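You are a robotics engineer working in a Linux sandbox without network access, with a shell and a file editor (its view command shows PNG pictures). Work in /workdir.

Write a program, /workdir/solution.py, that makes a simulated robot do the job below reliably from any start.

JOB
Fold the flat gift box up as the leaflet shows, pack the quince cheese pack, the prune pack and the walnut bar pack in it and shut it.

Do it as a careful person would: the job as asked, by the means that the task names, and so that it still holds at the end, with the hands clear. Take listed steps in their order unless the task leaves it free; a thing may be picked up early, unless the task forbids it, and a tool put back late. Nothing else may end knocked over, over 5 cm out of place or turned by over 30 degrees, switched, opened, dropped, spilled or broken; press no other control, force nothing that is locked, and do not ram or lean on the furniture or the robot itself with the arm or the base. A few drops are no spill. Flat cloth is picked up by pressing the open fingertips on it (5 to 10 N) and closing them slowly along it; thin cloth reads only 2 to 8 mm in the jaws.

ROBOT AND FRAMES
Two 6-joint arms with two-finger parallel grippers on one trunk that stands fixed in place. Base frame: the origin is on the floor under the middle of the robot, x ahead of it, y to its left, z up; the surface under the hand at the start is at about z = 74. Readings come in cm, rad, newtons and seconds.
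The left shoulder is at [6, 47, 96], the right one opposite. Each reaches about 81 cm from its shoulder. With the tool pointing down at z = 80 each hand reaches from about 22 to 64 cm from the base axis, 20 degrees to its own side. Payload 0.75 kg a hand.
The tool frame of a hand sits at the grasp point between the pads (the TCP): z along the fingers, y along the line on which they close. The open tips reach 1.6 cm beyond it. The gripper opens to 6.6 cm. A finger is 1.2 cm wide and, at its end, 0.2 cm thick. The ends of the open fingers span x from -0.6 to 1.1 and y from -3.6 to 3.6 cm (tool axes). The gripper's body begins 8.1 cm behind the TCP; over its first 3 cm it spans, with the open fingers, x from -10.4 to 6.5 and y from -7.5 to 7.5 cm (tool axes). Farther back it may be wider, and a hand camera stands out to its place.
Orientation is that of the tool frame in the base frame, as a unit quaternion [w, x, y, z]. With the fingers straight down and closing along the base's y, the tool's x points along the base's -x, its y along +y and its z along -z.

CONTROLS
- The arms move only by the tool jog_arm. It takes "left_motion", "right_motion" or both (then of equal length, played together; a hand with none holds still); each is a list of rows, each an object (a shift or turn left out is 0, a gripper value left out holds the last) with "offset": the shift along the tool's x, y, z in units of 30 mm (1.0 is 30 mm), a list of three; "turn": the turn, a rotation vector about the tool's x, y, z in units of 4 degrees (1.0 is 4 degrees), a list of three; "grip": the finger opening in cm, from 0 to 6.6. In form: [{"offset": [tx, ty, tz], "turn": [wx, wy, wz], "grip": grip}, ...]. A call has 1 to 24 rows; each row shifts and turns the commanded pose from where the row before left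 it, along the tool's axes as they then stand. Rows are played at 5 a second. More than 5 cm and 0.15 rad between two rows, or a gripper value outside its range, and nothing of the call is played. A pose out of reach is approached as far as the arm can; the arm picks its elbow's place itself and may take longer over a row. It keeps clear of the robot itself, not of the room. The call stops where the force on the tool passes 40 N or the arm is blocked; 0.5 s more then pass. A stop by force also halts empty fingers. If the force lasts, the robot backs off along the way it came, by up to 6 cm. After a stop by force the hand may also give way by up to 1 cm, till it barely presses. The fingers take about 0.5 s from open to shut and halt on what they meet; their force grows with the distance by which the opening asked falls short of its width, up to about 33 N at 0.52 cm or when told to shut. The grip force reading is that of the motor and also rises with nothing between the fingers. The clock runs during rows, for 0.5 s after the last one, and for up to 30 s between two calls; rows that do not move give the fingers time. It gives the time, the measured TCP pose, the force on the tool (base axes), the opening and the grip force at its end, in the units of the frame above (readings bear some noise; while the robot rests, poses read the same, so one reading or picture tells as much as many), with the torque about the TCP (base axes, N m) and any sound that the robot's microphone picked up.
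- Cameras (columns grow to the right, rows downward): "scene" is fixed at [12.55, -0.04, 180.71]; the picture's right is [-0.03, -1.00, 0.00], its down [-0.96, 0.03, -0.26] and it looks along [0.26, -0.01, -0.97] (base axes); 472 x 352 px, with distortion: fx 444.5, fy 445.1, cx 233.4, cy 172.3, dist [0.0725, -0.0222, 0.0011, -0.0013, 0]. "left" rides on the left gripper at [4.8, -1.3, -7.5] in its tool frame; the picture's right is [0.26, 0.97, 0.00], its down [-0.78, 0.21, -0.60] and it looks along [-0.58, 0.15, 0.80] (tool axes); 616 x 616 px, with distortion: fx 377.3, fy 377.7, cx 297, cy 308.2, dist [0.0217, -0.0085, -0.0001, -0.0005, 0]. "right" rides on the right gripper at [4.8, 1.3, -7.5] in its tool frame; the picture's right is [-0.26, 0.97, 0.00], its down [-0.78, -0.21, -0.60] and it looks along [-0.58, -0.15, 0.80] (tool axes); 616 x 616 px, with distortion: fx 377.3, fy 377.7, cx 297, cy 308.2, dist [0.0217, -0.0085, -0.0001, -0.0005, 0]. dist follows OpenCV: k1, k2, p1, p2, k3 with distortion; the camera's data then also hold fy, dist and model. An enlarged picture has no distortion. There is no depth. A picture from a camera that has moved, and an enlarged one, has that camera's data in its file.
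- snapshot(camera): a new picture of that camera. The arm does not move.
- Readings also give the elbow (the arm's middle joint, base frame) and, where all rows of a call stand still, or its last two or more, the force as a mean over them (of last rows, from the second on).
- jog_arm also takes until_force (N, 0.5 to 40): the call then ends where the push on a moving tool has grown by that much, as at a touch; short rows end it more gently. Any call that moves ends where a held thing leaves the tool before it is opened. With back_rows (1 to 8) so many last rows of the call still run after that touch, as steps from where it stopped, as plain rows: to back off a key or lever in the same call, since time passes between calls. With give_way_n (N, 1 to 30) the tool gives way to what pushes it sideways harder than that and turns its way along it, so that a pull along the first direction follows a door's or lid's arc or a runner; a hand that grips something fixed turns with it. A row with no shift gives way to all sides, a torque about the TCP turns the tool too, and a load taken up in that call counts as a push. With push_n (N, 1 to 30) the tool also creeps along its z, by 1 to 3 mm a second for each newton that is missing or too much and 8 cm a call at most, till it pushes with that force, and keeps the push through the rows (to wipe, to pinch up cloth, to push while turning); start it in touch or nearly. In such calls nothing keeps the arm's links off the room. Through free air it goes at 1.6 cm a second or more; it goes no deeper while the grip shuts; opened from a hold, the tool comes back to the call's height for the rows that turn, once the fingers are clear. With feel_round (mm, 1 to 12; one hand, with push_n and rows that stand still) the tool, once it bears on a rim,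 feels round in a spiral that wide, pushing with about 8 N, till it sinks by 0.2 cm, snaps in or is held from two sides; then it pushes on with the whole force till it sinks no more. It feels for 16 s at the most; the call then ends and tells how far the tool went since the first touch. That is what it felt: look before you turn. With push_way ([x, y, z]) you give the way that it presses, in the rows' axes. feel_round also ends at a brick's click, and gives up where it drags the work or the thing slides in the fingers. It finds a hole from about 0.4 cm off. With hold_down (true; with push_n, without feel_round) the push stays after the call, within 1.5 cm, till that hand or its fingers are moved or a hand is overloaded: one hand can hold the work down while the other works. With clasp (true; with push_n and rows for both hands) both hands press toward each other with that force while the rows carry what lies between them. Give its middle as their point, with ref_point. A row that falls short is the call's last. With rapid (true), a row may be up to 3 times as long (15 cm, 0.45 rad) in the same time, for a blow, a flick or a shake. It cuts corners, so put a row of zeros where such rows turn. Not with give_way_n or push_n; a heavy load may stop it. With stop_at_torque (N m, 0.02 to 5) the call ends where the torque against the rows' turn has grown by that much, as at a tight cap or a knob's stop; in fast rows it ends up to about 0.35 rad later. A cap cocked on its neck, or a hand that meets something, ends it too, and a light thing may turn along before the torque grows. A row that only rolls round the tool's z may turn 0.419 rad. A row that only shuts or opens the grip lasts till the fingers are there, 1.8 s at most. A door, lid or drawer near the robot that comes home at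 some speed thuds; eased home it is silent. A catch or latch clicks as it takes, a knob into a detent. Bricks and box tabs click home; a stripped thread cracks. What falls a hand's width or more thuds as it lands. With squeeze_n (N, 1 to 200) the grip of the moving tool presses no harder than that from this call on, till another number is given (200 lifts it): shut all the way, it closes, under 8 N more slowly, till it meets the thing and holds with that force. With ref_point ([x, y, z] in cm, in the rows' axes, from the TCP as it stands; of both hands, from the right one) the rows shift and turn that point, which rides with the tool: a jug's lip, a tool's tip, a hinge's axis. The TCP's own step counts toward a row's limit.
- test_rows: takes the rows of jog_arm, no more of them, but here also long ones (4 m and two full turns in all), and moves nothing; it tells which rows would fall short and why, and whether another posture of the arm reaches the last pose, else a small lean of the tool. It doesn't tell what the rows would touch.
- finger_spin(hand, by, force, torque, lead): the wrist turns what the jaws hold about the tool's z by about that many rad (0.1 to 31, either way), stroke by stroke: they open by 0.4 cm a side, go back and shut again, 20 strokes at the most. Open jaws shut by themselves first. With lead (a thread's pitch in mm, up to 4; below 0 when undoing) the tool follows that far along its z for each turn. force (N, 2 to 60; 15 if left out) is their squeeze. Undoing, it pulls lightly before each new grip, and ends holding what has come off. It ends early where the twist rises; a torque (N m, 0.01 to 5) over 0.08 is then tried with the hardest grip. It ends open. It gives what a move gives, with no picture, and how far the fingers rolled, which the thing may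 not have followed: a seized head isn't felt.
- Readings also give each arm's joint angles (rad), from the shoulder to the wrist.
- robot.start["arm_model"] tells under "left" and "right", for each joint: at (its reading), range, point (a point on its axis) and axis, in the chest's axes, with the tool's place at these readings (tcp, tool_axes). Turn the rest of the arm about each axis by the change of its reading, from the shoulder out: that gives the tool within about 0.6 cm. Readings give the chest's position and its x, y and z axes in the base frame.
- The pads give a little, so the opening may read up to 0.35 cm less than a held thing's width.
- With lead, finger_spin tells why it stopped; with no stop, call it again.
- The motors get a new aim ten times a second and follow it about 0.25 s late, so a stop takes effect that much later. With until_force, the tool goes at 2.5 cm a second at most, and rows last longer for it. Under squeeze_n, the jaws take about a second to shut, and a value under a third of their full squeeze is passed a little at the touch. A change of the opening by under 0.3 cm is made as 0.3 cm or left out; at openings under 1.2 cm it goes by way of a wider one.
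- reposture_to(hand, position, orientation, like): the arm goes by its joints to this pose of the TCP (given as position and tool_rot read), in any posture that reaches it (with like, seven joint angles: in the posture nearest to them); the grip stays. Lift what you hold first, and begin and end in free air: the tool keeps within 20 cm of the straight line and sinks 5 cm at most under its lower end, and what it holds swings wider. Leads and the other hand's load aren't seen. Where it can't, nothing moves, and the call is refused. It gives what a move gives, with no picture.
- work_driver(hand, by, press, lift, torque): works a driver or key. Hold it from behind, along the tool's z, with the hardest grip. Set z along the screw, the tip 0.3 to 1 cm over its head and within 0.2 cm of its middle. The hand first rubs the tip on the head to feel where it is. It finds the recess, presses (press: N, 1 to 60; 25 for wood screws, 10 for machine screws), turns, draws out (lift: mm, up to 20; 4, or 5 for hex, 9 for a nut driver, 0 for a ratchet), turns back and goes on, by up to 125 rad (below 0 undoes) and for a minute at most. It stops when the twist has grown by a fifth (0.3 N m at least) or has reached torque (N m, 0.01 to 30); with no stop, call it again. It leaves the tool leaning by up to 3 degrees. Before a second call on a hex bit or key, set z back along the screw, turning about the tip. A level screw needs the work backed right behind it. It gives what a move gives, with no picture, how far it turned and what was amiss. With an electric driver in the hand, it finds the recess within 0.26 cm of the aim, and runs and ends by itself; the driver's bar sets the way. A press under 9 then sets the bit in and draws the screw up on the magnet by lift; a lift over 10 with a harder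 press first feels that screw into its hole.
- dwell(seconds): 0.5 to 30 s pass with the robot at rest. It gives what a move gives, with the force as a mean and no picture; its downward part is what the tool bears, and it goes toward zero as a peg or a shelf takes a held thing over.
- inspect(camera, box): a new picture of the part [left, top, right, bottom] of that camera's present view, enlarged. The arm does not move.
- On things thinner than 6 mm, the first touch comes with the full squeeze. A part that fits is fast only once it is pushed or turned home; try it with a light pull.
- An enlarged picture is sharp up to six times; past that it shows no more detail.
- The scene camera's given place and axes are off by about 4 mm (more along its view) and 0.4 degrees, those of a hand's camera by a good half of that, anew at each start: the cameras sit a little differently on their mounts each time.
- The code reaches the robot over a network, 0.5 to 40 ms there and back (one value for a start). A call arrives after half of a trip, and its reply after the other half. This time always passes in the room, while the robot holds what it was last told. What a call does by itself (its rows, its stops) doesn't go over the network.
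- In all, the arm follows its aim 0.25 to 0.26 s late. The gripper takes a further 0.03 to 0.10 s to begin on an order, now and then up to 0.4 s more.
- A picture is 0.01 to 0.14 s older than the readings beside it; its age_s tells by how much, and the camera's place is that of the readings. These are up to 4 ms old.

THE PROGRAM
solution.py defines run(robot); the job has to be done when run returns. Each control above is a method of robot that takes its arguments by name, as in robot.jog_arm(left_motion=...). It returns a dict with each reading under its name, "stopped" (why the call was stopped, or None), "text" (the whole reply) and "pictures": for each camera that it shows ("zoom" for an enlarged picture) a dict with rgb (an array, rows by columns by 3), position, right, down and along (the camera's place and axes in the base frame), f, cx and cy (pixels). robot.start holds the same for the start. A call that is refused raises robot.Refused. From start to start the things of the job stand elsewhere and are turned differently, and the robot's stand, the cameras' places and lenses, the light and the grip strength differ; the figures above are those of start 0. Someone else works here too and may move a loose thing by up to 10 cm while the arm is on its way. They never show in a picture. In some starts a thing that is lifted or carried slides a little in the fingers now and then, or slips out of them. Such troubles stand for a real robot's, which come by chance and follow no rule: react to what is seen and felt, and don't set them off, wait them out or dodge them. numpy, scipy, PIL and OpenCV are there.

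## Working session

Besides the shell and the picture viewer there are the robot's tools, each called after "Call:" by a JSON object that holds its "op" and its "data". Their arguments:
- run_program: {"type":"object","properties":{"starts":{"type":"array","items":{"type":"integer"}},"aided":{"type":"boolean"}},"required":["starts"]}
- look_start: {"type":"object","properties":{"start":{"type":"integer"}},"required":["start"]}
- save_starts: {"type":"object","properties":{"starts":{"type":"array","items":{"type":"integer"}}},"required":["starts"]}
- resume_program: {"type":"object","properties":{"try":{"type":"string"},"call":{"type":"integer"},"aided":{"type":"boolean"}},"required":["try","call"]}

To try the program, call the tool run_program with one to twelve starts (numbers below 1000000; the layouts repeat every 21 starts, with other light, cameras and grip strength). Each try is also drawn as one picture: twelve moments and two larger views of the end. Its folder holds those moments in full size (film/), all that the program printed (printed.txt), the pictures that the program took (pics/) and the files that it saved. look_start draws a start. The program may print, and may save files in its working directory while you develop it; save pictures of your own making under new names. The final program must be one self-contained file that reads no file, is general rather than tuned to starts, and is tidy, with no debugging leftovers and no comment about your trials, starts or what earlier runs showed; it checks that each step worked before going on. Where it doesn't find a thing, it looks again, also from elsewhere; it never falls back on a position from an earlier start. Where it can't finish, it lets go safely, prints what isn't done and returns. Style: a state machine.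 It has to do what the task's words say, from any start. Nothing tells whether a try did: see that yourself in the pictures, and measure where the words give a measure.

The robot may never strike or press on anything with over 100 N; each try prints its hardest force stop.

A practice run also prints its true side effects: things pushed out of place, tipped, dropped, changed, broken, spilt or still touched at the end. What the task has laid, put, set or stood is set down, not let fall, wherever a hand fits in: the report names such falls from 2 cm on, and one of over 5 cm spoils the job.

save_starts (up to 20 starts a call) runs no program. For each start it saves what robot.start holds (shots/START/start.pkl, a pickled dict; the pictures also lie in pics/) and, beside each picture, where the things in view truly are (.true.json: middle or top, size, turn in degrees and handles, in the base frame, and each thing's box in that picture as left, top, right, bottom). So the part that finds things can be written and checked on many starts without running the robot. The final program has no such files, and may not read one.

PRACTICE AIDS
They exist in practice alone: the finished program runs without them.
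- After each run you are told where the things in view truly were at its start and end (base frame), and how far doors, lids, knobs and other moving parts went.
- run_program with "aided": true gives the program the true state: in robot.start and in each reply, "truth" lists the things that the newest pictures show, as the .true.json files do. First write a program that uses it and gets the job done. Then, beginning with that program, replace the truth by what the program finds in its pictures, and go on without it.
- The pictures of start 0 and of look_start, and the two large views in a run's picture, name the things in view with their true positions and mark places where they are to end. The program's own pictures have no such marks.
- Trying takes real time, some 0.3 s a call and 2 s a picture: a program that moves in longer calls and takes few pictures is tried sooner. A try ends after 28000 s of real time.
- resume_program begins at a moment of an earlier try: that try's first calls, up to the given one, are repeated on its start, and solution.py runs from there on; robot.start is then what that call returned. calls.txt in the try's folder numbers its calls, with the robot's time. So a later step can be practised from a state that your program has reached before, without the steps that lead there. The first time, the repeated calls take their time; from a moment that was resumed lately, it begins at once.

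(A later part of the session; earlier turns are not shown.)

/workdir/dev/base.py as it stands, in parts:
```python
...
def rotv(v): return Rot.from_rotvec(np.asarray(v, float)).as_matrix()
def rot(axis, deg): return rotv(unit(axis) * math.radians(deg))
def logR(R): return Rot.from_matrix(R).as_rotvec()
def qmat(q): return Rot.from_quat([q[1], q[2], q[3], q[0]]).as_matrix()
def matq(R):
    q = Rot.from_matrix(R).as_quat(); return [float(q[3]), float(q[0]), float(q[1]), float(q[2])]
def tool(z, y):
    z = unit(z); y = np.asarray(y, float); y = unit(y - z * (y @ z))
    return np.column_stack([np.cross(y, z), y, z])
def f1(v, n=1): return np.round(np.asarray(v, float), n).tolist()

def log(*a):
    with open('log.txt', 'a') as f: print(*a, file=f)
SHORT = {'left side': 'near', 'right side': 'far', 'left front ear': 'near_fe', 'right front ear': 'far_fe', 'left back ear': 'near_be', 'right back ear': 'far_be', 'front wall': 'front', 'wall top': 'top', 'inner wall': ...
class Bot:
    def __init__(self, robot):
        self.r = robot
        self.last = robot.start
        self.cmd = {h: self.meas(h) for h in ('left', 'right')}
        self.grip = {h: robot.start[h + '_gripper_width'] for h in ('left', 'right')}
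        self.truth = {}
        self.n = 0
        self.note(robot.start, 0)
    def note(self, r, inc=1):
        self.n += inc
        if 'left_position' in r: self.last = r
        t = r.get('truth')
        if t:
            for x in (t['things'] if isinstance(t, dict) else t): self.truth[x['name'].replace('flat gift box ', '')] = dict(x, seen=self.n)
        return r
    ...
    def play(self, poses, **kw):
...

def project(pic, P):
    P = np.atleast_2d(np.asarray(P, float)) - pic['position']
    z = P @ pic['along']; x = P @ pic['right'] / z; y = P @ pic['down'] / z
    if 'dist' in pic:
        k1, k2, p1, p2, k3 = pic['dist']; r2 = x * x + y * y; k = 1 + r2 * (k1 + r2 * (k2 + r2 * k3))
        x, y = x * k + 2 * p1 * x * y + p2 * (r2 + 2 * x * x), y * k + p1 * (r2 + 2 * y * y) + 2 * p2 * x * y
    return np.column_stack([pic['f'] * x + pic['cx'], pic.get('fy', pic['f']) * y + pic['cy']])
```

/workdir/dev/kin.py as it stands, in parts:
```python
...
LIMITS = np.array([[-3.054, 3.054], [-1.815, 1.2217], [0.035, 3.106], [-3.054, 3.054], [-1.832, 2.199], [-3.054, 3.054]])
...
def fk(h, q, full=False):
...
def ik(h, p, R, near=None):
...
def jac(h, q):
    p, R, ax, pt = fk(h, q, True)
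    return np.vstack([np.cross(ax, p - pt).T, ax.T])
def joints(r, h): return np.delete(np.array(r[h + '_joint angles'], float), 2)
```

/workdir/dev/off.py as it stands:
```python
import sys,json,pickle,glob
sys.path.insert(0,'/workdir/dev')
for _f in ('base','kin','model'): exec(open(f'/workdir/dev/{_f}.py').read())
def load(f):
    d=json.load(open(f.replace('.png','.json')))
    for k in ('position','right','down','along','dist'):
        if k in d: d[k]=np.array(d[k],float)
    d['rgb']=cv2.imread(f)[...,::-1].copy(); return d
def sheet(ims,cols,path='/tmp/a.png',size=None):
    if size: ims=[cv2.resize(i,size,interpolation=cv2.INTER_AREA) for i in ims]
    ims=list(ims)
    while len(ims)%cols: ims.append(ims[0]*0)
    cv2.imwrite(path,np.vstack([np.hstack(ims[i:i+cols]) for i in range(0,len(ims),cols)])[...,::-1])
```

View /tmp/a.png

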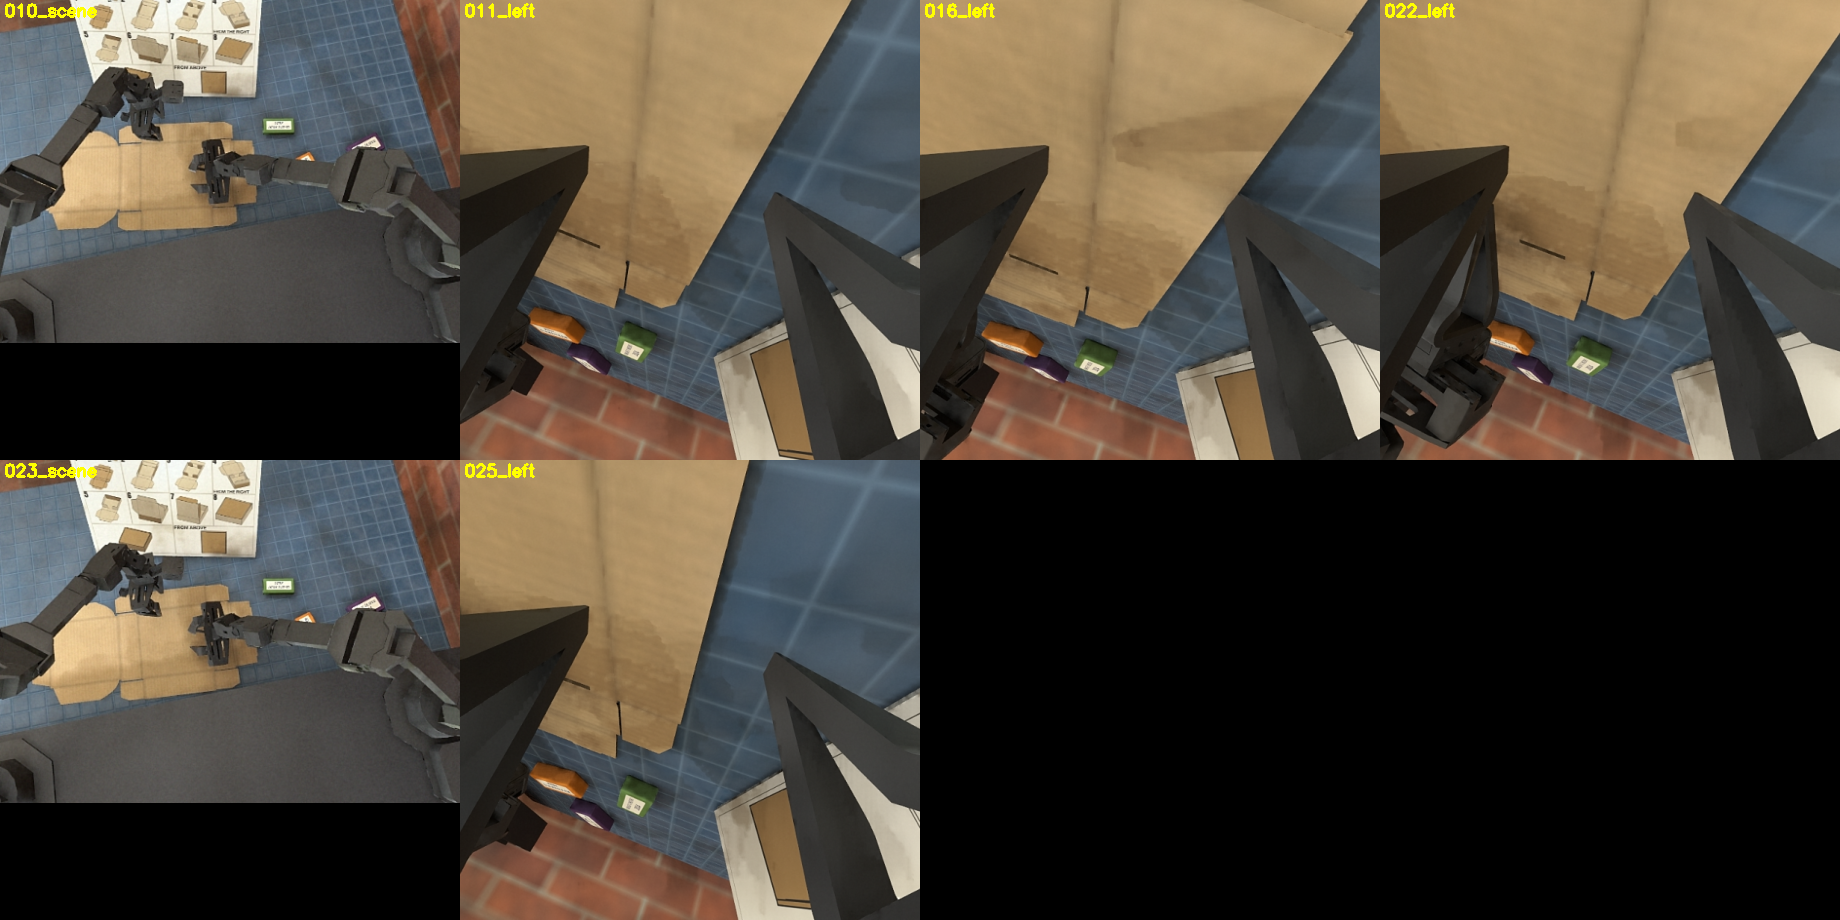

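```bash
cd /workdir/dev; python3 - <<'E'
s=open('base.py').read()
s=s.replace("""        if 'left_position' in r: self.last = r
""","""        if 'left_position' in r: self.last = r
        import pickle
        with open('trace.pkl', 'ab') as f: pickle.dump((self.n, dict(self.cmd), {k: v for k, v in r.items() if k != 'pictures'}), f)
""")
open('base.py','w').write(s)
s=open('off.py').read()
s+='''
def rundir(n=None):
    return sorted(glob.glob('/workdir/runs/*'))[-1] if n is None else glob.glob('/workdir/runs/%03d*'%n)[0]
def trace(n=None):
    out=[]
    with open(rundir(n)+'/trace.pkl','rb') as f:
        while True:
            try: out.append(pickle.load(f))
            except EOFError: return out
'''
open('off.py','w').write(s)
E
cat > e4.py <<'E'
def run(robot):
    b = Bot(robot)
    rng=np.random.default_rng(0)
    q0=np.array([0.55,0.5,1.3,0.2,1.0,0.5])
    def goq(q,n=4):
        a={h:ik(h,*b.cmd[h],joints(b.last,h)) for h in b.cmd}
        n=max(n,int(np.abs(q-a['left']).max()/.05)+1,int(np.abs(q-a['right']).max()/.05)+1)
        b.play({h:[fk(h,a[h]+(q-a[h])*(i+1)/n)+(None,) for i in range(n)] for h in b.cmd})
    goq(q0)
    for k in range(14):
        q=q0+rng.uniform(-1,1,6)*[.12,.12,.12,.4,.3,.5]
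        goq(q)
        if k%4==0:
            for d in (1,1,2,4,8): b.note(robot.dwell(seconds=d))
    d=np.array([1,1,-1,2,2,2])*.005
    for s in [1]*10+[-1]*16:
        q=q+d*s; goq(q,1)
E
./mk base.py kin.py model.py e4.py
```

```text
(no output)
```

Call:
{"op": "run_program", "data": {"starts": [5], "aided": true}}

```text
start 5: the program ran to its end; ended at 131 s after 61 calls; force stops 0; side effects: none; picture: runs/007_start5/film.png
truly, at the start (base frame, cm): flat gift box middle [33.8, 5.1, 74.1], turned -8.0 degrees; quince cheese pack middle [29.9, -26.1, 75.1], turned -164.0 degrees; flat gift box inside top [33.8, 5.3, 74.3], turned -8.0 degrees; prune pack middle [32.3, -41.4, 75.1], turned -73.0 degrees; walnut bar pack middle [42.2, -21.0, 75.0], turned 80.0 degrees; flat gift box front wall middle [32.1, -6.5, 74.1], turned to -0.0 degrees (shut 90.0, open 0.0); flat gift box wall top middle [31.7, -9.3, 74.1], turned to -0.0 degrees (shut 90.0, open 0.0); flat gift box left front ear middle [21.0, -4.9, 74.1], turned to -0.0 degrees (shut 90.0, open 0.0); flat gift box left side middle [22.6, 6.7, 74.1], turned to 0.0 degrees (shut 90.0, open 0.0); flat gift box inner wall middle [31.3, -12.1, 74.1], turned to 0.0 degrees (shut 90.0, open 0.0); flat gift box right front ear middle [43.2, -8.1, 74.1], turned to -0.0 degrees (shut 90.0, open 0.0); flat gift box right side middle [44.9, 3.6, 74.1], turned to 0.0 degrees (shut 90.0, open 0.0); flat gift box back wall middle [35.4, 16.8, 74.1], turned to -0.0 degrees (shut 90.0, open 0.0); flat gift box left back ear middle [24.3, 18.3, 74.1], turned to 0.0 degrees (shut 90.0, open 0.0); flat gift box right back ear middle [46.5, 15.1, 74.1], turned to 0.0 degrees (shut 90.0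, open 0.0); flat gift box lid middle [37.0, 27.9, 74.1], turned to 0.0 degrees (shut 90.0, open 0.0)
truly, at the end (base frame, cm): flat gift box middle [33.8, 5.1, 74.1], turned -8.0 degrees; quince cheese pack middle [29.9, -26.1, 75.1], turned -164.0 degrees; flat gift box inside top [33.8, 5.3, 74.3], turned -8.0 degrees; prune pack middle [32.3, -41.4, 75.1], turned -73.0 degrees; walnut bar pack middle [42.2, -21.0, 75.0], turned 80.0 degrees; flat gift box right back ear middle [46.5, 15.1, 74.1], turned to 0.0 degrees (shut 90.0, open 0.0); flat gift box right front ear middle [43.2, -8.1, 74.1], turned to -0.0 degrees (shut 90.0, open 0.0); flat gift box right side middle [44.9, 3.6, 74.1], turned to 0.0 degrees (shut 90.0, open 0.0); box leaflet middle [65.2, 1.7, 87.3], turned -102.0 degrees; flat gift box back wall middle [35.4, 16.8, 74.1], turned to -0.0 degrees (shut 90.0, open 0.0); flat gift box right lid wing middle [47.1, 26.8, 74.1], turned to 0.0 degrees (shut 90.0, open 0.0); flat gift box wall top middle [31.7, -9.3, 74.1], turned to -0.0 degrees (shut 90.0, open 0.0); flat gift box inner wall middle [31.3, -12.1, 74.1], turned to 0.0 degrees (shut 90.0, open 0.0); flat gift box front wall middle [32.1, -6.5, 74.1], turned to -0.0 degrees (shut 90.0, open 0.0); flat gift box lid middle [37.0, 27.9, 74.1], turned to 0.0 degrees (shut 90.0, open 0.0); flat gift box left back ear middle [24.3, 18.3, 74.1], turned to 0.0 degrees (shut 90.0, open 0.0)
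truly, parts that move: flat gift box front wall turns from 90 (shut) to 0 (open) degrees: -0 at the start, -0 to -0 on the way, -0 at the end; flat gift box wall top turns from 90 (shut) to 0 (open) degrees: -0 at the start, -0 to -0 on the way, -0 at the end; flat gift box left front ear turns from 90 (shut) to 0 (open) degrees: -0 at the start, -0 to -0 on the way, -0 at the end; flat gift box left side turns from 90 (shut) to 0 (open) degrees: 0 at the start, 0 to 0 on the way, 0 at the end; flat gift box inner wall turns from 90 (shut) to 0 (open) degrees: 0 at the start, 0 to 0 on the way, 0 at the end; flat gift box right front ear turns from 90 (shut) to 0 (open) degrees: -0 at the start, -0 to -0 on the way, -0 at the end; flat gift box right side turns from 90 (shut) to 0 (open) degrees: 0 at the start, 0 to 0 on the way, 0 at the end; flat gift box back wall turns from 90 (shut) to 0 (open) degrees: -0 at the start, -0 to -0 on the way, -0 at the end
```

```bash
cd /workdir; cat > /tmp/t.py <<'E'
exec(open('/workdir/dev/off.py').read())
T=trace(); np.set_printoptions(linewidth=200,suppress=True)
h='right'; prev=None
for n,cmd,r in T:
    q=joints(r,h); c=ik(h,*cmd[h],q); J=jac(h,q); J[:3]/=100
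    tau=-J.T@np.r_[r[h+'_force'],r[h+'_wrist_torque']]
    if n<16 or n>36 and n%2: print(n,r['clock'],'dc',np.round((c-prev)*1000).astype(int) if prev is not None else '', 'e',np.round((c-q)*1000).astype(int),'tau',np.round(tau,2))
    prev=c
E
python3 /tmp/t.py; cat $(ls -d runs/* | tail -1)/log.txt
```

```text
0 0.0 dc  e [ 1 -1  2 -2 -2  3] tau [-0.27 -0.1  -0.05 -0.18  0.03  0.05]
1 4.1 dc [ 200  834 -774  200 -419  150] e [  7  -3  -2   1 -14   8] tau [-0.13 -0.74 -3.52  0.38 -2.52  0.16]
2 6.4 dc [  33  -55 -110 -387  188  413] e [  7 -28   0  -7  -4  12] tau [ 0.92 -2.56 -1.38  0.14  0.    0.08]
3 7.9 dc [0 0 0 0 0 0] e [  7 -28   1  -5  -6  12] tau [ 0.18 -2.76 -1.31 -0.12  0.22  0.07]
4 9.4 dc [0 0 0 0 0 0] e [  5 -28   1  -5  -6  12] tau [ 0.44 -2.37 -1.08 -0.01  0.2   0.07]
5 11.9 dc [0 0 0 0 0 0] e [  5 -26   3  -5  -6  12] tau [-0.3  -2.72 -1.17 -0.2   0.3   0.1 ]
6 16.4 dc [0 0 0 0 0 0] e [  5 -24   5  -5  -6  12] tau [ 0.12 -1.85 -0.27  0.01  0.65  0.09]
7 24.9 dc [0 0 0 0 0 0] e [  4 -23   7  -5  -6  12] tau [-0.02 -1.15  0.03 -0.02  0.58  0.09]
8 29.2 dc [  -7  110  121  735    2 -910] e [-3 -4 17 10 -9 -9] tau [ 0.    1.81  1.31 -0.36  0.14 -0.09]
9 32.4 dc [  60 -167   45 -608   28  539] e [  6 -31  20  -1 -11   9] tau [ 0.56 -0.21  3.39  0.29  2.81  0.11]
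10 33.8 dc [-134   93 -168  -41 -116  106] e [ -2  -4  -3  -2 -10   3] tau [ 0.49 -1.37 -3.86  0.05 -2.69  0.13]
11 37.1 dc [ 76  -9 233 685   9   3] e [  6 -20  21  13 -10  -1] tau [1.23 0.68 2.21 0.01 1.49 0.1 ]
12 38.6 dc [0 0 0 0 0 0] e [  6 -20  19  11 -10  -1] tau [ 0.51  0.96  2.27 -0.2   1.36  0.13]
13 40.1 dc [0 0 0 0 0 0] e [  6 -20  19  11 -10  -1] tau [ 0.75  0.52  1.94 -0.08  1.32  0.1 ]
14 42.6 dc [0 0 0 0 0 0] e [  6 -18  18  11 -10  -1] tau [0.95 0.32 1.66 0.05 1.23 0.11]
15 47.1 dc [0 0 0 0 0 0] e [  6 -18  16  11 -10  -1] tau [0.88 0.57 1.44 0.04 0.95 0.08]
37 114.0 dc [ 5  5 -5 10 10 10] e [  7 -18   5   9  -6   8] tau [ 0.63 -0.47  0.47  0.39  0.64  0.17]
39 115.4 dc [ 5  5 -5 10 10 10] e [ 8 -8  2  9 -5 11] tau [-0.58 -1.06 -2.54  0.27 -1.5   0.18]
41 116.9 dc [ 5  5 -5 10 10 10] e [ 7 -2  0  8 -4 10] tau [-0.04 -0.57 -2.71  0.4  -1.83  0.15]
43 118.3 dc [ 5  5 -5 10 10 10] e [ 5 -4  4 14 -9  2] tau [-0.16 -0.66 -2.54  0.43 -1.69  0.17]
45 119.7 dc [ 5  5 -5 10 10 10] e [ 8 -3  3 12 -9  5] tau [-0.3  -0.43 -3.15  0.44 -2.23  0.17]
47 121.2 dc [ -5  -5   5 -10 -10 -10] e [ -2 -15  13   7 -14 -12] tau [ 0.22  0.48  0.95 -0.25  0.48 -0.16]
49 122.7 dc [ -5  -5   5 -10 -10 -10] e [ -3 -25  16   3 -11  -9] tau [ 0.02  1.05  3.31 -0.45  2.06 -0.13]
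51 124.1 dc [ -5  -5   5 -10 -10 -10] e [ -3 -28  12   1  -8  -7] tau [ 0.18 -0.33  3.2  -0.39  2.51 -0.14]
53 125.5 dc [ -5  -5   5 -10 -10 -10] e [ -4 -29  15   5 -14  -9] tau [ 0.33  0.13  3.37 -0.33  2.43 -0.14]
55 126.9 dc [ -5  -5   5 -10 -10 -10] e [ -5 -30  16   6 -17  -8] tau [ 0.69  0.13  3.51 -0.25  2.54 -0.19]
57 128.4 dc [ -5  -5   5 -10 -10 -10] e [ -3 -31  18  -2 -14  -2] tau [-0.03 -0.87  2.61 -0.33  2.25 -0.16]
59 129.9 dc [ -5  -5   5 -10 -10 -10] e [ -8 -31  17   6 -15 -10] tau [ 0.23  0.24  3.66 -0.32  2.56 -0.18]
61 131.4 dc [ -5  -5   5 -10 -10 -10] e [ -6 -30  18   2 -14  -5] tau [ 0.48 -0.3   3.29 -0.19  2.54 -0.15]cat: runs/007_start5/log.txt: No such file or directory
```

```bash
cd /workdir; cat > /tmp/t.py <<'E'
exec(open('/workdir/dev/off.py').read())
np.set_printoptions(linewidth=200,suppress=True)
for run,h,sel in ((7,'right',(1,2,7,8,9,45,61)),(7,'left',(1,2,7,8,9,45,61)),(4,'left',()),(6,'right',(1,2,3,4,5)),(6,'left',(1,7,10,11,12,17,21))):
  if not sel: continue
  try: T=trace(run)
  except: continue
  for n,cmd,r in T:
    if n not in sel: continue
    p=np.array(r[h+'_position']); R=qmat(r[h+'_tool_rot']); q=ik(h,p,R,joints(r,h)); c=ik(h,*cmd[h],q); J=jac(h,q); J[:3]/=100
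    print(run,h,n,'e',np.round((c-q)*1000).astype(int),f1(cmd[h][0]-p,2),f1(np.degrees(logR(cmd[h][1]@R.T))),r[h+'_force'],r[h+'_wrist_torque'],'JtF',f1(-J[:3].T@r[h+'_force'],2),'JtT',f1(-J[3:].T@r[h+'_wrist_torque'],2))
E
python3 /tmp/t.py
```

```text
7 right 1 e [  7  -2  -3   4 -13   7] [0.03, 0.52, 0.28] [0.8, -0.6, -0.2] [-10.2, -7.1, -0.6] [-0.15, 0.07, 0.16] JtF [0.04, -0.6, -3.38, 0.25, -2.36, 0.0] JtT [-0.16, -0.14, -0.14, 0.13, -0.16, 0.16]
7 right 2 e [  6 -26  -4  -5  -1  10] [-0.11, 0.24, 1.61] [0.9, -1.6, -0.1] [2.1, -1.0, -4.7] [0.09, 0.02, 0.12] JtF [1.04, -2.59, -1.41, 0.21, -0.05, -0.0] JtT [-0.12, 0.03, 0.03, -0.07, 0.05, 0.08]
7 right 7 e [  4 -21   5  -4  -5  11] [-0.15, 0.09, 1.04] [0.7, -1.1, -0.3] [3.0, 1.5, -2.0] [0.06, -0.01, 0.12] JtF [0.1, -1.19, -0.01, 0.01, 0.52, -0.0] JtT [-0.12, 0.04, 0.04, -0.03, 0.06, 0.09]
7 right 8 e [ -4   0  14  12  -8 -11] [-0.08, -0.12, -0.3] [0.4, 0.3, -0.1] [0.9, 0.9, 3.7] [-0.14, 0.11, -0.02] JtF [-0.02, 1.98, 1.48, -0.41, 0.27, 0.0] JtT [0.02, -0.17, -0.17, 0.05, -0.13, -0.09]
7 right 9 e [  6 -28  17   0  -9   8] [-0.39, 0.08, 0.87] [0.8, -0.9, -0.1] [12.3, 6.9, -0.6] [0.1, -0.01, 0.13] JtF [0.68, -0.28, 3.32, 0.34, 2.73, 0.0] JtT [-0.13, 0.07, 0.07, -0.05, 0.08, 0.11]
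7 right 45 e [ 7  0 -2 12 -6  4] [-0.25, 0.54, 0.17] [0.8, 0.1, -0.1] [-8.7, -8.4, 0.0] [0.02, -0.17, 0.12] JtF [-0.18, -0.58, -3.31, 0.31, -2.35, 0.0] JtT [-0.12, 0.14, 0.14, 0.12, 0.11, 0.17]
7 right 61 e [ -5 -28  14   2 -13  -6] [0.13, -0.24, 1.09] [0.9, -1.3, -0.1] [11.3, 8.2, -1.5] [0.07, 0.1, -0.12] JtF [0.35, -0.26, 3.34, -0.05, 2.57, -0.0] JtT [0.12, -0.04, -0.04, -0.15, -0.03, -0.15]
7 left 1 e [  2 -17   1 -14  -6   5] [0.17, 0.08, 0.9] [-0.0, -1.4, 0.0] [13.8, -7.5, -0.3] [0.03, 0.12, -0.05] JtF [1.0, 0.27, 3.95, 0.0, 2.96, 0.0] JtT [-0.05, -0.12, -0.12, -0.02, -0.13, 0.01]
7 left 2 e [  9 -17 -14 -25   3  15] [0.16, -0.14, 1.48] [0.0, -2.1, 0.2] [2.1, 0.7, -5.6] [-0.11, -0.05, -0.09] JtF [0.9, -3.08, -1.69, 0.15, -0.07, 0.0] JtT [-0.09, 0.1, 0.1, -0.06, 0.12, 0.05]
7 left 7 e [  7 -11  -4 -18  -1   6] [0.06, -0.08, 0.84] [0.2, -1.4, -0.1] [3.1, -1.0, -2.3] [-0.06, -0.06, -0.06] JtF [0.37, -1.35, -0.16, 0.09, 0.45, -0.0] JtT [-0.06, 0.08, 0.08, -0.01, 0.09, 0.04]
7 left 8 e [-1  9  4 -5  0 -1] [-0.05, 0.17, -0.65] [0.6, 0.4, -0.1] [1.6, 0.1, 3.8] [0.1, -0.06, 0.04] JtF [0.62, 2.03, 1.53, -0.24, 0.32, 0.0] JtT [0.04, -0.0, -0.0, 0.1, 0.03, -0.02]
7 left 9 e [ 10 -15   2 -21   4  14] [-0.17, -0.01, 0.7] [0.5, -1.1, -0.0] [13.1, -7.3, 0.0] [-0.09, 0.0, -0.09] JtF [0.77, -0.01, 3.75, 0.35, 2.93, 0.0] JtT [-0.09, 0.05, 0.05, -0.06, 0.06, 0.07]
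7 left 45 e [  7  12 -17 -10   6  11] [0.04, -0.32, -0.15] [0.4, -0.1, -0.0] [-8.6, 9.1, -0.8] [0.03, -0.16, -0.08] JtF [0.07, -0.98, -3.66, 0.47, -2.42, -0.0] JtT [-0.08, 0.1, 0.1, 0.14, 0.09, 0.13]
7 left 61 e [ -1 -19   4 -15  -3   0] [0.19, 0.25, 0.9] [0.1, -1.4, -0.1] [11.8, -9.1, -1.3] [0.05, 0.1, 0.06] JtF [0.15, -0.14, 3.66, -0.15, 2.74, 0.0] JtT [0.06, -0.11, -0.11, -0.04, -0.1, -0.08]
```

```bash
cd /workdir; cat > /tmp/t.py <<'E'
exec(open('/workdir/dev/off.py').read())
np.set_printoptions(linewidth=200,suppress=True)
T=trace(7)
for h in ('right','left'):
  E=[];A=[];B=[];t=[]
  for n,cmd,r in T[1:]:
    p=np.array(r[h+'_position']); R=qmat(r[h+'_tool_rot']); q=ik(h,p,R,joints(r,h)); c=ik(h,*cmd[h],q); J=jac(h,q); J[:3]/=100
    E.append(c-q); A.append(-J[:3].T@r[h+'_force']); B.append(-J[3:].T@r[h+'_wrist_torque']); t.append(r['clock'])
  E,A,B=map(np.array,(E,A,B)); k=np.r_[True,np.array([np.abs(T[i+1][1][h][0]-T[i][1][h][0]).max()>1e-6 for i in range(1,len(T)-1)])]
  for j in range(6):
    for nm,Y in (('F',A),('T',B),('F+T',A+B)):
      if j==5 and nm!='T': continue
      c=np.polyfit(E[k,j],Y[k,j],1); print(h,j,nm,'K %.0f off %.1f corr %.2f'%(c[0],-c[1]/c[0]*1000,np.corrcoef(E[k,j],Y[k,j])[0,1]),end=' | ')
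    print('range',np.round(np.percentile(E[k,j],[10,90])*1000))
print(T[0][2]['left_tool_rot'],T[0][2]['right_tool_rot'])
E
python3 /tmp/t.py
```

```text
right 0 F K 16 off -12.9 corr 0.22 | right 0 T K -15 off 0.9 corr -0.78 | right 0 F+T K 0 off -597.8 corr 0.01 | range [-6.  8.]
right 1 F K 21 off -7.8 corr 0.22 | right 1 T K 4 off -8.7 corr 0.43 | right 1 F+T K 25 off -7.9 corr 0.27 | range [-28.  -0.]
right 2 F K 287 off 5.8 corr 0.81 | right 2 T K -3 off -3.0 corr -0.18 | right 2 F+T K 284 off 5.9 corr 0.82 | range [-2. 16.]
right 3 F K 3 off -4.1 corr 0.07 | right 3 T K 14 off 6.8 corr 0.54 | right 3 F+T K 17 off 4.7 corr 0.26 | range [-1. 12.]
right 4 F K -146 off -6.4 corr -0.33 | right 4 T K 11 off -7.0 corr 0.43 | right 4 F+T K -135 off -6.3 corr -0.31 | range [-16.  -6.]
right 5 T K 16 off -1.4 corr 0.88 | range [-12.   8.]
left 0 F K 18 off -5.1 corr 0.16 | left 0 T K -14 off 2.8 corr -0.64 | left 0 F+T K 4 off -35.5 corr 0.03 | range [-2.  9.]
left 1 F K 9 off 30.7 corr 0.09 | left 1 T K 6 off 0.2 corr 0.61 | left 1 F+T K 15 off 19.2 corr 0.15 | range [-20.   9.]
left 2 F K 286 off -5.2 corr 0.81 | left 2 T K -5 off -10.4 corr -0.41 | left 2 F+T K 281 off -5.1 corr 0.82 | range [-15.   5.]
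left 3 F K 11 off -17.2 corr 0.24 | left 3 T K 13 off -13.6 corr 0.58 | left 3 F+T K 24 off -15.2 corr 0.39 | range [-23.  -8.]
left 4 F K -98 off 4.4 corr -0.20 | left 4 T K 13 off 2.1 corr 0.53 | left 4 F+T K -85 off 4.7 corr -0.18 | range [-6.  5.]
left 5 T K 14 off 6.9 corr 0.67 | range [-1. 15.]
[-0.005, 0.003, 1.0, 0.011] [-0.008, 0.0, 1.0, -0.003]
```

```bash
cd /workdir; cat > /tmp/t.py <<'E'
exec(open('/workdir/dev/off.py').read())
np.set_printoptions(linewidth=200,suppress=True)
T=trace(7)
for h in ('right','left'):
  E=[];A=[]
  for n,cmd,r in T[1:]:
    p=np.array(r[h+'_position']); R=qmat(r[h+'_tool_rot']); q=ik(h,p,R,joints(r,h)); c=ik(h,*cmd[h],q)
    _,_,ax,pt=fk(h,q,True); Jw=np.cross(ax,pt[3]-pt)/100
    E.append(c-q); A.append(-Jw@r[h+'_force']-ax@r[h+'_wrist_torque'])
  E,A=map(np.array,(E,A)); k=np.r_[True,np.array([np.abs(T[i+1][1][h][0]-T[i][1][h][0]).max()>1e-6 for i in range(1,len(T)-1)])]
  for j in range(6):
    c=np.polyfit(A[k,j],E[k,j],1); print(h,j,'K %.0f off %.1f corr %.2f'%(1/c[0],c[1]*1000,np.corrcoef(E[k,j],A[k,j])[0,1]),'tau',np.round(np.percentile(A[k,j],[10,90]),2),'e',np.round(np.percentile(E[k,j],[10,90])*1000))
  print(np.round(A[1:7,1],2),np.round(E[1:7,1]*1000))
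E
python3 /tmp/t.py
```

```text
right 0 K 89 off -0.4 corr 0.66 tau [-0.33  0.65] e [-6.  8.]
right 1 K 165 off -11.6 corr 0.97 tau [-2.72  1.67] e [-28.  -0.]
right 2 K 133 off 7.3 corr 0.89 tau [-1.19  1.  ] e [-2. 16.]
right 3 K 47 off 6.1 corr 0.54 tau [-0.15  0.16] e [-1. 12.]
right 4 K 60 off -9.2 corr 0.43 tau [-0.15  0.12] e [-16.  -6.]
right 5 K 21 off -1.6 corr 0.88 tau [-0.17  0.17] e [-12.   8.]
[-2.52 -2.84 -2.48 -2.9  -2.4  -1.66] [-26. -26. -26. -24. -24. -21.]
left 0 K 138 off 2.3 corr 0.62 tau [-0.42  0.61] e [-2.  9.]
left 1 K 166 off -0.9 corr 0.97 tau [-2.92  1.52] e [-20.   9.]
left 2 K 136 off -3.3 corr 0.89 tau [-1.37  1.  ] e [-15.   5.]
left 3 K 39 off -14.2 corr 0.58 tau [-0.16  0.16] e [-23.  -8.]
left 4 K 45 off 0.1 corr 0.53 tau [-0.15  0.11] e [-6.  5.]
left 5 K 32 off 6.5 corr 0.67 tau [-0.17  0.15] e [-1. 15.]
[-2.92 -2.27 -2.24 -2.25 -1.67 -1.72] [-17. -16. -15. -13. -14. -11.]
```

```bash
cd /workdir
cd dev; python3 - <<'E'
s=open('base.py').read()
i=s.index('class Bot:'); j=s.index('def project')
open('base.py','w').write(s[:i]+s[j:])
E
cat > bot.py <<'E'
STIFF = np.array([80.0, 165.0, 130.0, 22.0, 35.0, 18.0])
SLACK = np.array([0.006, 0.0125, 0.008, 0.006, 0.004, 0.009])
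HANDS = ('left', 'right')
class Aim:
    """A pose of the TCP, the force that the point `at` (tool axes) is to exert there, and the opening."""
    def __init__(self, p, R, grip=None, force=(0, 0, 0), at=(0, 0, 1.6)):
        self.p, self.R, self.grip = np.array(p, float), R, grip
        self.force, self.at = np.array(force, float), np.array(at, float)
class Bot:
    def __init__(self, robot):
        self.r = robot; self.last = robot.start
        self.cmd = {h: self.meas(h) for h in HANDS}
        self.aim = {h: Aim(*self.meas(h)) for h in HANDS}
        self.q = {h: joints(self.last, h) for h in HANDS}
        self.slack = {h: np.zeros(6) for h in HANDS}
        self.bias = {h: np.zeros(6) for h in HANDS}
        self.truth = {}; self.n = 0
        self.note(robot.start, 0)
    def note(self, r, inc=1):
        self.n += inc
        if 'left_position' in r: self.last = r
        import pickle
        with open('trace.pkl', 'ab') as f: pickle.dump((self.n, dict(self.cmd), {k: v for k, v in r.items() if k != 'pictures'}, {h: (a.p, a.R, a.force) for h, a in self.aim.items()}), f)
        for x in r.get('truth') or []: self.truth[x['name'].replace('flat gift box ', '')] = dict(x, seen=self.n)
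        odd = [l for l in r['text'].split('\n') if l and l.split(':')[0] not in r and 'times; it has' not in l]
        if odd: log('  ODD', self.n, odd)
        for key in r:
            if 'sound' in key or 'heard' in key: log('  SOUND', self.n, r[key])
        return r
    def meas(self, h): return np.array(self.last[h + '_position'], float), qmat(self.last[h + '_tool_rot'])
    def force(self, h): return np.array(self.last[h + '_force'], float)
    def measq(self, h):
        q = joints(self.last, h); s = ik(h, *self.meas(h), q)
        return q if s is None else s
    def sync(self, h):
        """Takes over a command that is unknown, from the motors' torque."""
        q = self.measq(h); _, _, ax, pt = fk(h, q, True)
        tau = -np.cross(ax, pt[3] - pt) @ self.force(h) / 100 - ax @ self.last[h + '_wrist_torque']
        return tau
    def reposture(self, h, p, R):
        self.cmd[h] = (np.array(p, float), R); self.aim[h] = Aim(p, R); self.slack[h][:] = 0
        self.note(self.r.reposture_to(hand=h, position=[float(v) for v in p], orientation=matq(R)))
        self.q[h] = joints(self.last, h)
    def rows(self, h, way, step=2.5, turn=6.0):
        a = self.aim[h]; out = []
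        for b in way:
            rv = logR(a.R.T @ b.R); s, e = a.p + a.R @ b.at, b.p + b.R @ b.at
            n = max(1, math.ceil(np.linalg.norm(e - s) / step - 1e-6), math.ceil(math.degrees(np.linalg.norm(rv)) / turn - 1e-6), math.ceil(np.linalg.norm(b.force - a.force) / 6))
            for i in range(1, n + 1):
                t = i / n; R = a.R @ rotv(rv * t)
                out.append(Aim(s + (e - s) * t - R @ b.at, R, b.grip, a.force + (b.force - a.force) * t, b.at))
            a = b
        return out
    def command(self, h, a):
        q = ik(h, a.p, a.R, self.q[h])
        if q is None or (q < LIMITS[:, 0]).any() or (q > LIMITS[:, 1]).any():
            log('IK FAIL', h, f1(a.p), q); raise RuntimeError('ik')
        self.slack[h] = np.clip(self.slack[h] + 3 * (q - self.q[h]), -SLACK, SLACK)
        self.q[h] = q
        _, _, ax, pt = fk(h, q, True)
        tau = np.cross(ax, a.p + a.R @ a.at - pt) @ a.force / 100
        return fk(h, q + self.slack[h] + self.bias[h] + tau / STIFF)
    def play(self, aims, **kw):
        n = max(len(v) for v in aims.values())
        for k in range(0, n, 24):
            args = {}
            for h, seq in aims.items():
                seq = list(seq) + [seq[-1]] * (n - len(seq))
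                p, R = self.cmd[h]; rows = []
                for a in seq[k:k + 24]:
                    q, S = self.command(h, a); self.aim[h] = a
                    row = {'offset': (R.T @ (q - p) / 3).tolist(), 'turn': (np.degrees(logR(R.T @ S)) / 4).tolist()}
                    if a.grip is not None: row['grip'] = float(a.grip)
                    rows.append(row); p, R = q, S
                args[h + '_motion'] = rows
                self.cmd[h] = (p, R)
            r = self.note(self.r.jog_arm(**args, **kw))
            if r['stopped'] or 'out of reach' in r['text']:
                log('STOP', self.n, r['stopped'])
                for h in aims: self.cmd[h] = self.meas(h); self.aim[h] = Aim(*self.meas(h)); self.slack[h][:] = 0; self.q[h] = self.measq(h)
                break
        return r
    def go(self, left=None, right=None, step=2.5, turn=5.5, **kw):
        return self.play({h: self.rows(h, w, step, turn) for h, w in (('left', left), ('right', right)) if w}, **kw)
    def show(self, tag='', hs='lr'):
        s = f'[{self.n}] {tag}'
        for h in HANDS:
            if h[0] not in hs: continue
            p, R = self.meas(h); a = self.aim[h]
            s += f' | {h[0]} p={f1(p)} e={f1(p-a.p+(R-a.R)@a.at,2)} r={f1(np.degrees(logR(R@a.R.T)))} F={f1(self.force(h),0)} g={self.last[h+"_gripper_width"]}'
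        log(s.replace(', ', ','), ' '.join(f'{k}={v}' for k, v in self.angles().items() if abs(v) > 0.9), self.boxs())
    def snap(self, cam): return self.note(self.r.snapshot(camera=cam))['pictures'][cam]
    def zoom(self, cam, box): return self.note(self.r.inspect(camera=cam, box=[int(b) for b in box]))['pictures']['zoom']
    def angles(self):
        return {SHORT[k] + ('' if v['seen'] == self.n else '?'): v['now'] for k, v in sorted(self.truth.items()) if 'now' in v}
    def boxs(self):
        v = self.truth.get('flat gift box')
        return '' if v is None else f"box {v['centre']} {v['yaw']} {v['tilt']}" + ('' if v['seen'] == self.n else '?')
E
cat > e3.py <<'E'
def run(robot):
    b = Bot(robot)
    D=tool([0,0,-1],[0,1,0])
    b.reposture('left',[32,20,98],D); b.reposture('right',[32,-25,98],D); b.show('rep')
    c=np.array([33.8,5.1,74.0]); Rb=rot([0,0,1],-8.1)
    def P(tip,z,y,g,off=(0,0,1.6),F=(0,0,0)):
        R=Rb@tool(z,y); return Aim(c+Rb@np.array(tip,float)-R@np.array(off,float),R,g,Rb@np.array(F,float),off)
    H=lambda z,F=0:P([0,-4,z],[0.1,.65,-1],[1,0,0],4.0,F=(0,0,-F))
    b.go(left=[Aim([36,25,95],D)], right=[H(15)]); b.show('a')
    b.go(right=[H(2)]); b.show('b','r')
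    for F in (3,8,14,20):
        b.go(right=[H(0.6,F)]); b.show('press','r')
    def L(X,Z,t=15,F=(0,0,0)): return P([X,3,Z],[-math.tan(math.radians(t)),-.3,-1],[1,0,0],6.6,(0,3.3,1.6),F)
    b.go(left=[L(15,10),L(15,2)]); b.show('c','l')
    b.snap('scene')
    def arc(a,N,T=1.0,r=5.07):
        s,c_=math.sin(math.radians(a)),math.cos(math.radians(a))
        return L(8.65+r*c_,.2+r*s,F=(-N*c_-T*s,0,-N*s+T*c_))
    b.go(left=[L(15,.2,F=(0,0,-2))]); b.show('down','l')
    b.go(left=[L(13.7,.2,F=(-3,0,-2))],step=.5); b.show('in','l')
    b.go(left=[L(13.7,.2,F=(-7,0,-1))]); b.show('in','l')
    b.snap('left')
    for a in (3,6,10,15,20,30,45):
        b.go(left=[arc(a,7)]); b.show('up%d'%a,'l')
    b.snap('left'); b.snap('scene')
    b.go(left=[L(16,3)]); b.show('rel','l')
    b.snap('left'); b.show('','l')
E
./mk base.py kin.py model.py bot.py e3.py; echo 'cat $(ls -d /workdir/runs/* | tail -1)/log.txt' > l; chmod +x l
```

```text
(no output)
```

Call:
{"op": "run_program", "data": {"starts": [5], "aided": true}}

```text
start 5: the program ran to its end; ended at 26 s after 25 calls; force stops 1, the hardest at 40 N; side effects: sweet box is still touched; picture: runs/008_start5/film.png
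truly, at the start (base frame, cm): flat gift box middle [33.8, 5.1, 74.1], turned -8.0 degrees; quince cheese pack middle [29.9, -26.1, 75.1], turned -164.0 degrees; flat gift box inside top [33.8, 5.3, 74.3], turned -8.0 degrees; prune pack middle [32.3, -41.4, 75.1], turned -73.0 degrees; walnut bar pack middle [42.2, -21.0, 75.0], turned 80.0 degrees; flat gift box front wall middle [32.1, -6.5, 74.1], turned to -0.0 degrees (shut 90.0, open 0.0); flat gift box wall top middle [31.7, -9.3, 74.1], turned to -0.0 degrees (shut 90.0, open 0.0); flat gift box left front ear middle [21.0, -4.9, 74.1], turned to -0.0 degrees (shut 90.0, open 0.0); flat gift box left side middle [22.6, 6.7, 74.1], turned to 0.0 degrees (shut 90.0, open 0.0); flat gift box inner wall middle [31.3, -12.1, 74.1], turned to 0.0 degrees (shut 90.0, open 0.0); flat gift box right front ear middle [43.2, -8.1, 74.1], turned to -0.0 degrees (shut 90.0, open 0.0); flat gift box right side middle [44.9, 3.6, 74.1], turned to 0.0 degrees (shut 90.0, open 0.0); flat gift box back wall middle [35.4, 16.8, 74.1], turned to -0.0 degrees (shut 90.0, open 0.0); flat gift box left back ear middle [24.3, 18.3, 74.1], turned to 0.0 degrees (shut 90.0, open 0.0); flat gift box right back ear middle [46.5, 15.1, 74.1], turned to 0.0 degrees (shut 90.0, open 0.0); flat gift box lid middle [37.0, 27.9, 74.1], turned to 0.0 degrees (shut 90.0, open 0.0)
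truly, at the end (base frame, cm): flat gift box middle [30.5, 6.2, 74.2], turned -5.0 degrees; quince cheese pack middle [29.9, -26.1, 75.1], turned -164.0 degrees; flat gift box inside top [30.6, 6.4, 74.3], turned -5.0 degrees; prune pack middle [32.3, -41.4, 75.1], turned -73.0 degrees; walnut bar pack middle [42.2, -21.0, 75.0], turned 80.0 degrees; flat gift box front wall middle [29.5, -5.5, 74.2], turned to 0.0 degrees (shut 90.0, open 0.0); flat gift box right side middle [41.7, 5.2, 74.2], turned to 0.7 degrees (shut 90.0, open 0.0); flat gift box wall top middle [29.2, -8.3, 74.2], turned to -0.0 degrees (shut 90.0, open 0.0); flat gift box right back ear middle [42.8, 16.8, 74.2], turned to 0.3 degrees (shut 90.0, open 0.0); flat gift box right front ear middle [40.6, -6.5, 74.2], turned to 0.0 degrees (shut 90.0, open 0.0); flat gift box inner wall middle [28.9, -11.2, 74.2], turned to -0.0 degrees (shut 90.0, open 0.0); flat gift box left side middle [19.4, 7.2, 74.2], turned to 0.1 degrees (shut 90.0, open 0.0); flat gift box left front ear middle [18.3, -4.5, 74.2], turned to 0.0 degrees (shut 90.0, open 0.0); flat gift box back wall middle [31.6, 17.9, 74.2], turned to -0.0 degrees (shut 90.0, open 0.0); box leaflet middle [65.2, 1.7, 87.3], turned -102.0 degrees; flat gift box left back ear middle [20.5, 18.9, 74.2], turned to 0.4 degrees (shut 90.0, open 0.0)
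truly, parts that move: flat gift box front wall turns from 90 (shut) to 0 (open) degrees: -0 at the start, -0 to -0 on the way, 0 at the end; flat gift box wall top turns from 90 (shut) to 0 (open) degrees: -0 at the start, -0 to -0 on the way, -0 at the end; flat gift box left front ear turns from 90 (shut) to 0 (open) degrees: -0 at the start, -0 to -0 on the way, 0 at the end; flat gift box left side turns from 90 (shut) to 0 (open) degrees: 0 at the start, 0 to 0.1 on the way, 0.1 at the end; flat gift box inner wall turns from 90 (shut) to 0 (open) degrees: 0 at the start, 0 to 0 on the way, -0 at the end; flat gift box right front ear turns from 90 (shut) to 0 (open) degrees: -0 at the start, -0 to -0 on the way, 0 at the end; flat gift box right side turns from 90 (shut) to 0 (open) degrees: 0 at the start, 0 to 0.7 on the way, 0.7 at the end; flat gift box back wall turns from 90 (shut) to 0 (open) degrees: -0 at the start, -0 to -0 on the way, -0 at the end
```

```bash
/workdir/dev/l
```

```text
[2] rep | l p=[31.8,20.0,97.0] e=[-0.22,0.01,-0.99] r=[1.3,1.3,-0.1] F=[6.0,-8.0,1.0] g=6.59 | r p=[31.7,-25.5,97.4] e=[-0.36,-0.53,-0.59] r=[-0.8,0.9,0.3] F=[-6.0,-5.0,-1.0] g=6.59  box [33.8, 5.1, 74.1] -8.0 0
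[3] a | l p=[35.8,25.2,94.1] e=[-0.2,0.26,-0.88] r=[0.8,1.1,0.1] F=[1.0,-1.0,4.0] g=6.59 | r p=[32.7,-0.1,88.9] e=[-0.32,-0.46,-1.42] r=[-1.6,0.8,0.4] F=[-4.0,-8.0,2.0] g=4.0  box [33.8, 5.1, 74.1] -8.0 0
[4] b | r p=[32.6,-0.2,76.5] e=[-0.37,-0.49,-0.83] r=[-1.0,0.6,0.2] F=[-2.0,-4.0,8.0] g=4.0  box [33.8, 5.3, 74.1] -8.0 0
[5] press | r p=[33.0,0.4,76.4] e=[-0.02,0.14,0.52] r=[0.4,0.1,-0.1] F=[-7.0,-14.0,22.0] g=4.0  box [34.0, 5.9, 74.1] -8.0 0
[6] press | r p=[33.0,0.5,76.4] e=[0.02,0.18,0.49] r=[0.4,0.0,-0.2] F=[-7.0,-14.0,29.0] g=4.0  box [34.1, 6.0, 74.1] -8.0 0
[7] press | r p=[33.0,0.5,76.4] e=[0.01,0.19,0.45] r=[0.5,0.2,0.0] F=[-2.0,-8.0,35.0] g=3.92  box [34.1, 6.0, 74.1] -8.0 0
STOP 8 stopped in row 1 (right hand): the force on the tool passed its limit at 40 N (the readings are from after the stop); the commanded pose is now the measured one
[8] press | r p=[33.0,0.5,76.5] e=[0.0,0.0,0.0] r=[0.0,0.0,0.0] F=[-1.0,-1.0,5.0] g=4.0  box [34.1, 6.1, 74.1] -8.0 0
[9] c | l p=[46.3,7.3,77.3] e=[-0.15,0.29,-0.98] r=[0.6,0.8,0.2] F=[1.0,-0.0,2.0] g=6.59  box [34.1, 6.1, 74.1] -8.0 0
[11] down | l p=[46.4,7.3,76.6] e=[-0.08,0.32,0.04] r=[0.4,0.9,0.3] F=[-15.0,12.0,18.0] g=6.44  box [34.1, 6.1, 74.1] -8.0 0
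[12] in | l p=[45.7,7.5,76.5] e=[0.57,0.32,0.08] r=[-0.4,0.0,0.5] F=[18.0,-9.0,4.0] g=6.59  box [34.1, 6.1, 74.1] -8.0 0
[13] in | l p=[45.2,7.6,76.6] e=[-0.01,0.44,0.1] r=[-0.1,1.2,0.1] F=[10.0,-1.0,7.0] g=6.59  box [33.9, 6.2, 74.1] -8.0 0
[15] up3 | l p=[44.8,7.8,76.6] e=[-0.43,0.64,-0.19] r=[0.4,2.2,0.1] F=[12.0,-2.0,3.0] g=6.59  box [33.5, 6.2, 74.1] -8.0 0
[16] up6 | l p=[44.4,7.9,76.7] e=[-0.76,0.7,-0.46] r=[0.9,2.9,0.4] F=[6.0,1.0,1.0] g=6.59  box [33.1, 6.3, 74.1] -7.0 0
[17] up10 | l p=[44.2,7.8,76.7] e=[-0.98,0.68,-0.8] r=[1.1,3.1,0.3] F=[18.0,-7.0,0.0] g=6.59  box [32.9, 6.2, 74.1] -7.0 0
[18] up15 | l p=[44.0,7.9,76.7] e=[-1.12,0.75,-1.23] r=[1.4,3.3,0.4] F=[17.0,-8.0,-4.0] g=6.59  box [32.6, 6.2, 74.1] -7.0 0
[19] up20 | l p=[43.6,8.0,76.8] e=[-1.35,0.82,-1.66] r=[2.0,3.7,0.3] F=[17.0,-7.0,-4.0] g=6.59  box [32.3, 6.2, 74.1] -6.0 0
[20] up30 | l p=[42.6,8.0,76.8] e=[-2.06,0.78,-2.46] r=[2.7,4.4,-0.4] F=[17.0,-9.0,-6.0] g=6.59  box [31.2, 6.2, 74.1] -6.0 0
[21] up45 | l p=[41.4,7.8,77.5] e=[-2.46,0.47,-2.86] r=[3.0,4.7,-0.7] F=[13.0,-10.0,-6.0] g=6.59  box [30.5, 6.2, 74.2] -5.0 0
[24] rel | l p=[47.5,7.5,78.2] e=[0.09,0.71,-1.16] r=[1.3,1.0,0.8] F=[-16.0,12.0,3.0] g=6.59  box [30.5, 6.2, 74.2] -5.0 0
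[25]  | l p=[47.5,7.5,78.2] e=[0.09,0.71,-1.16] r=[1.3,1.0,0.8] F=[-16.0,12.0,3.0] g=6.59  box [30.5, 6.2, 74.2] -5.0 0
```

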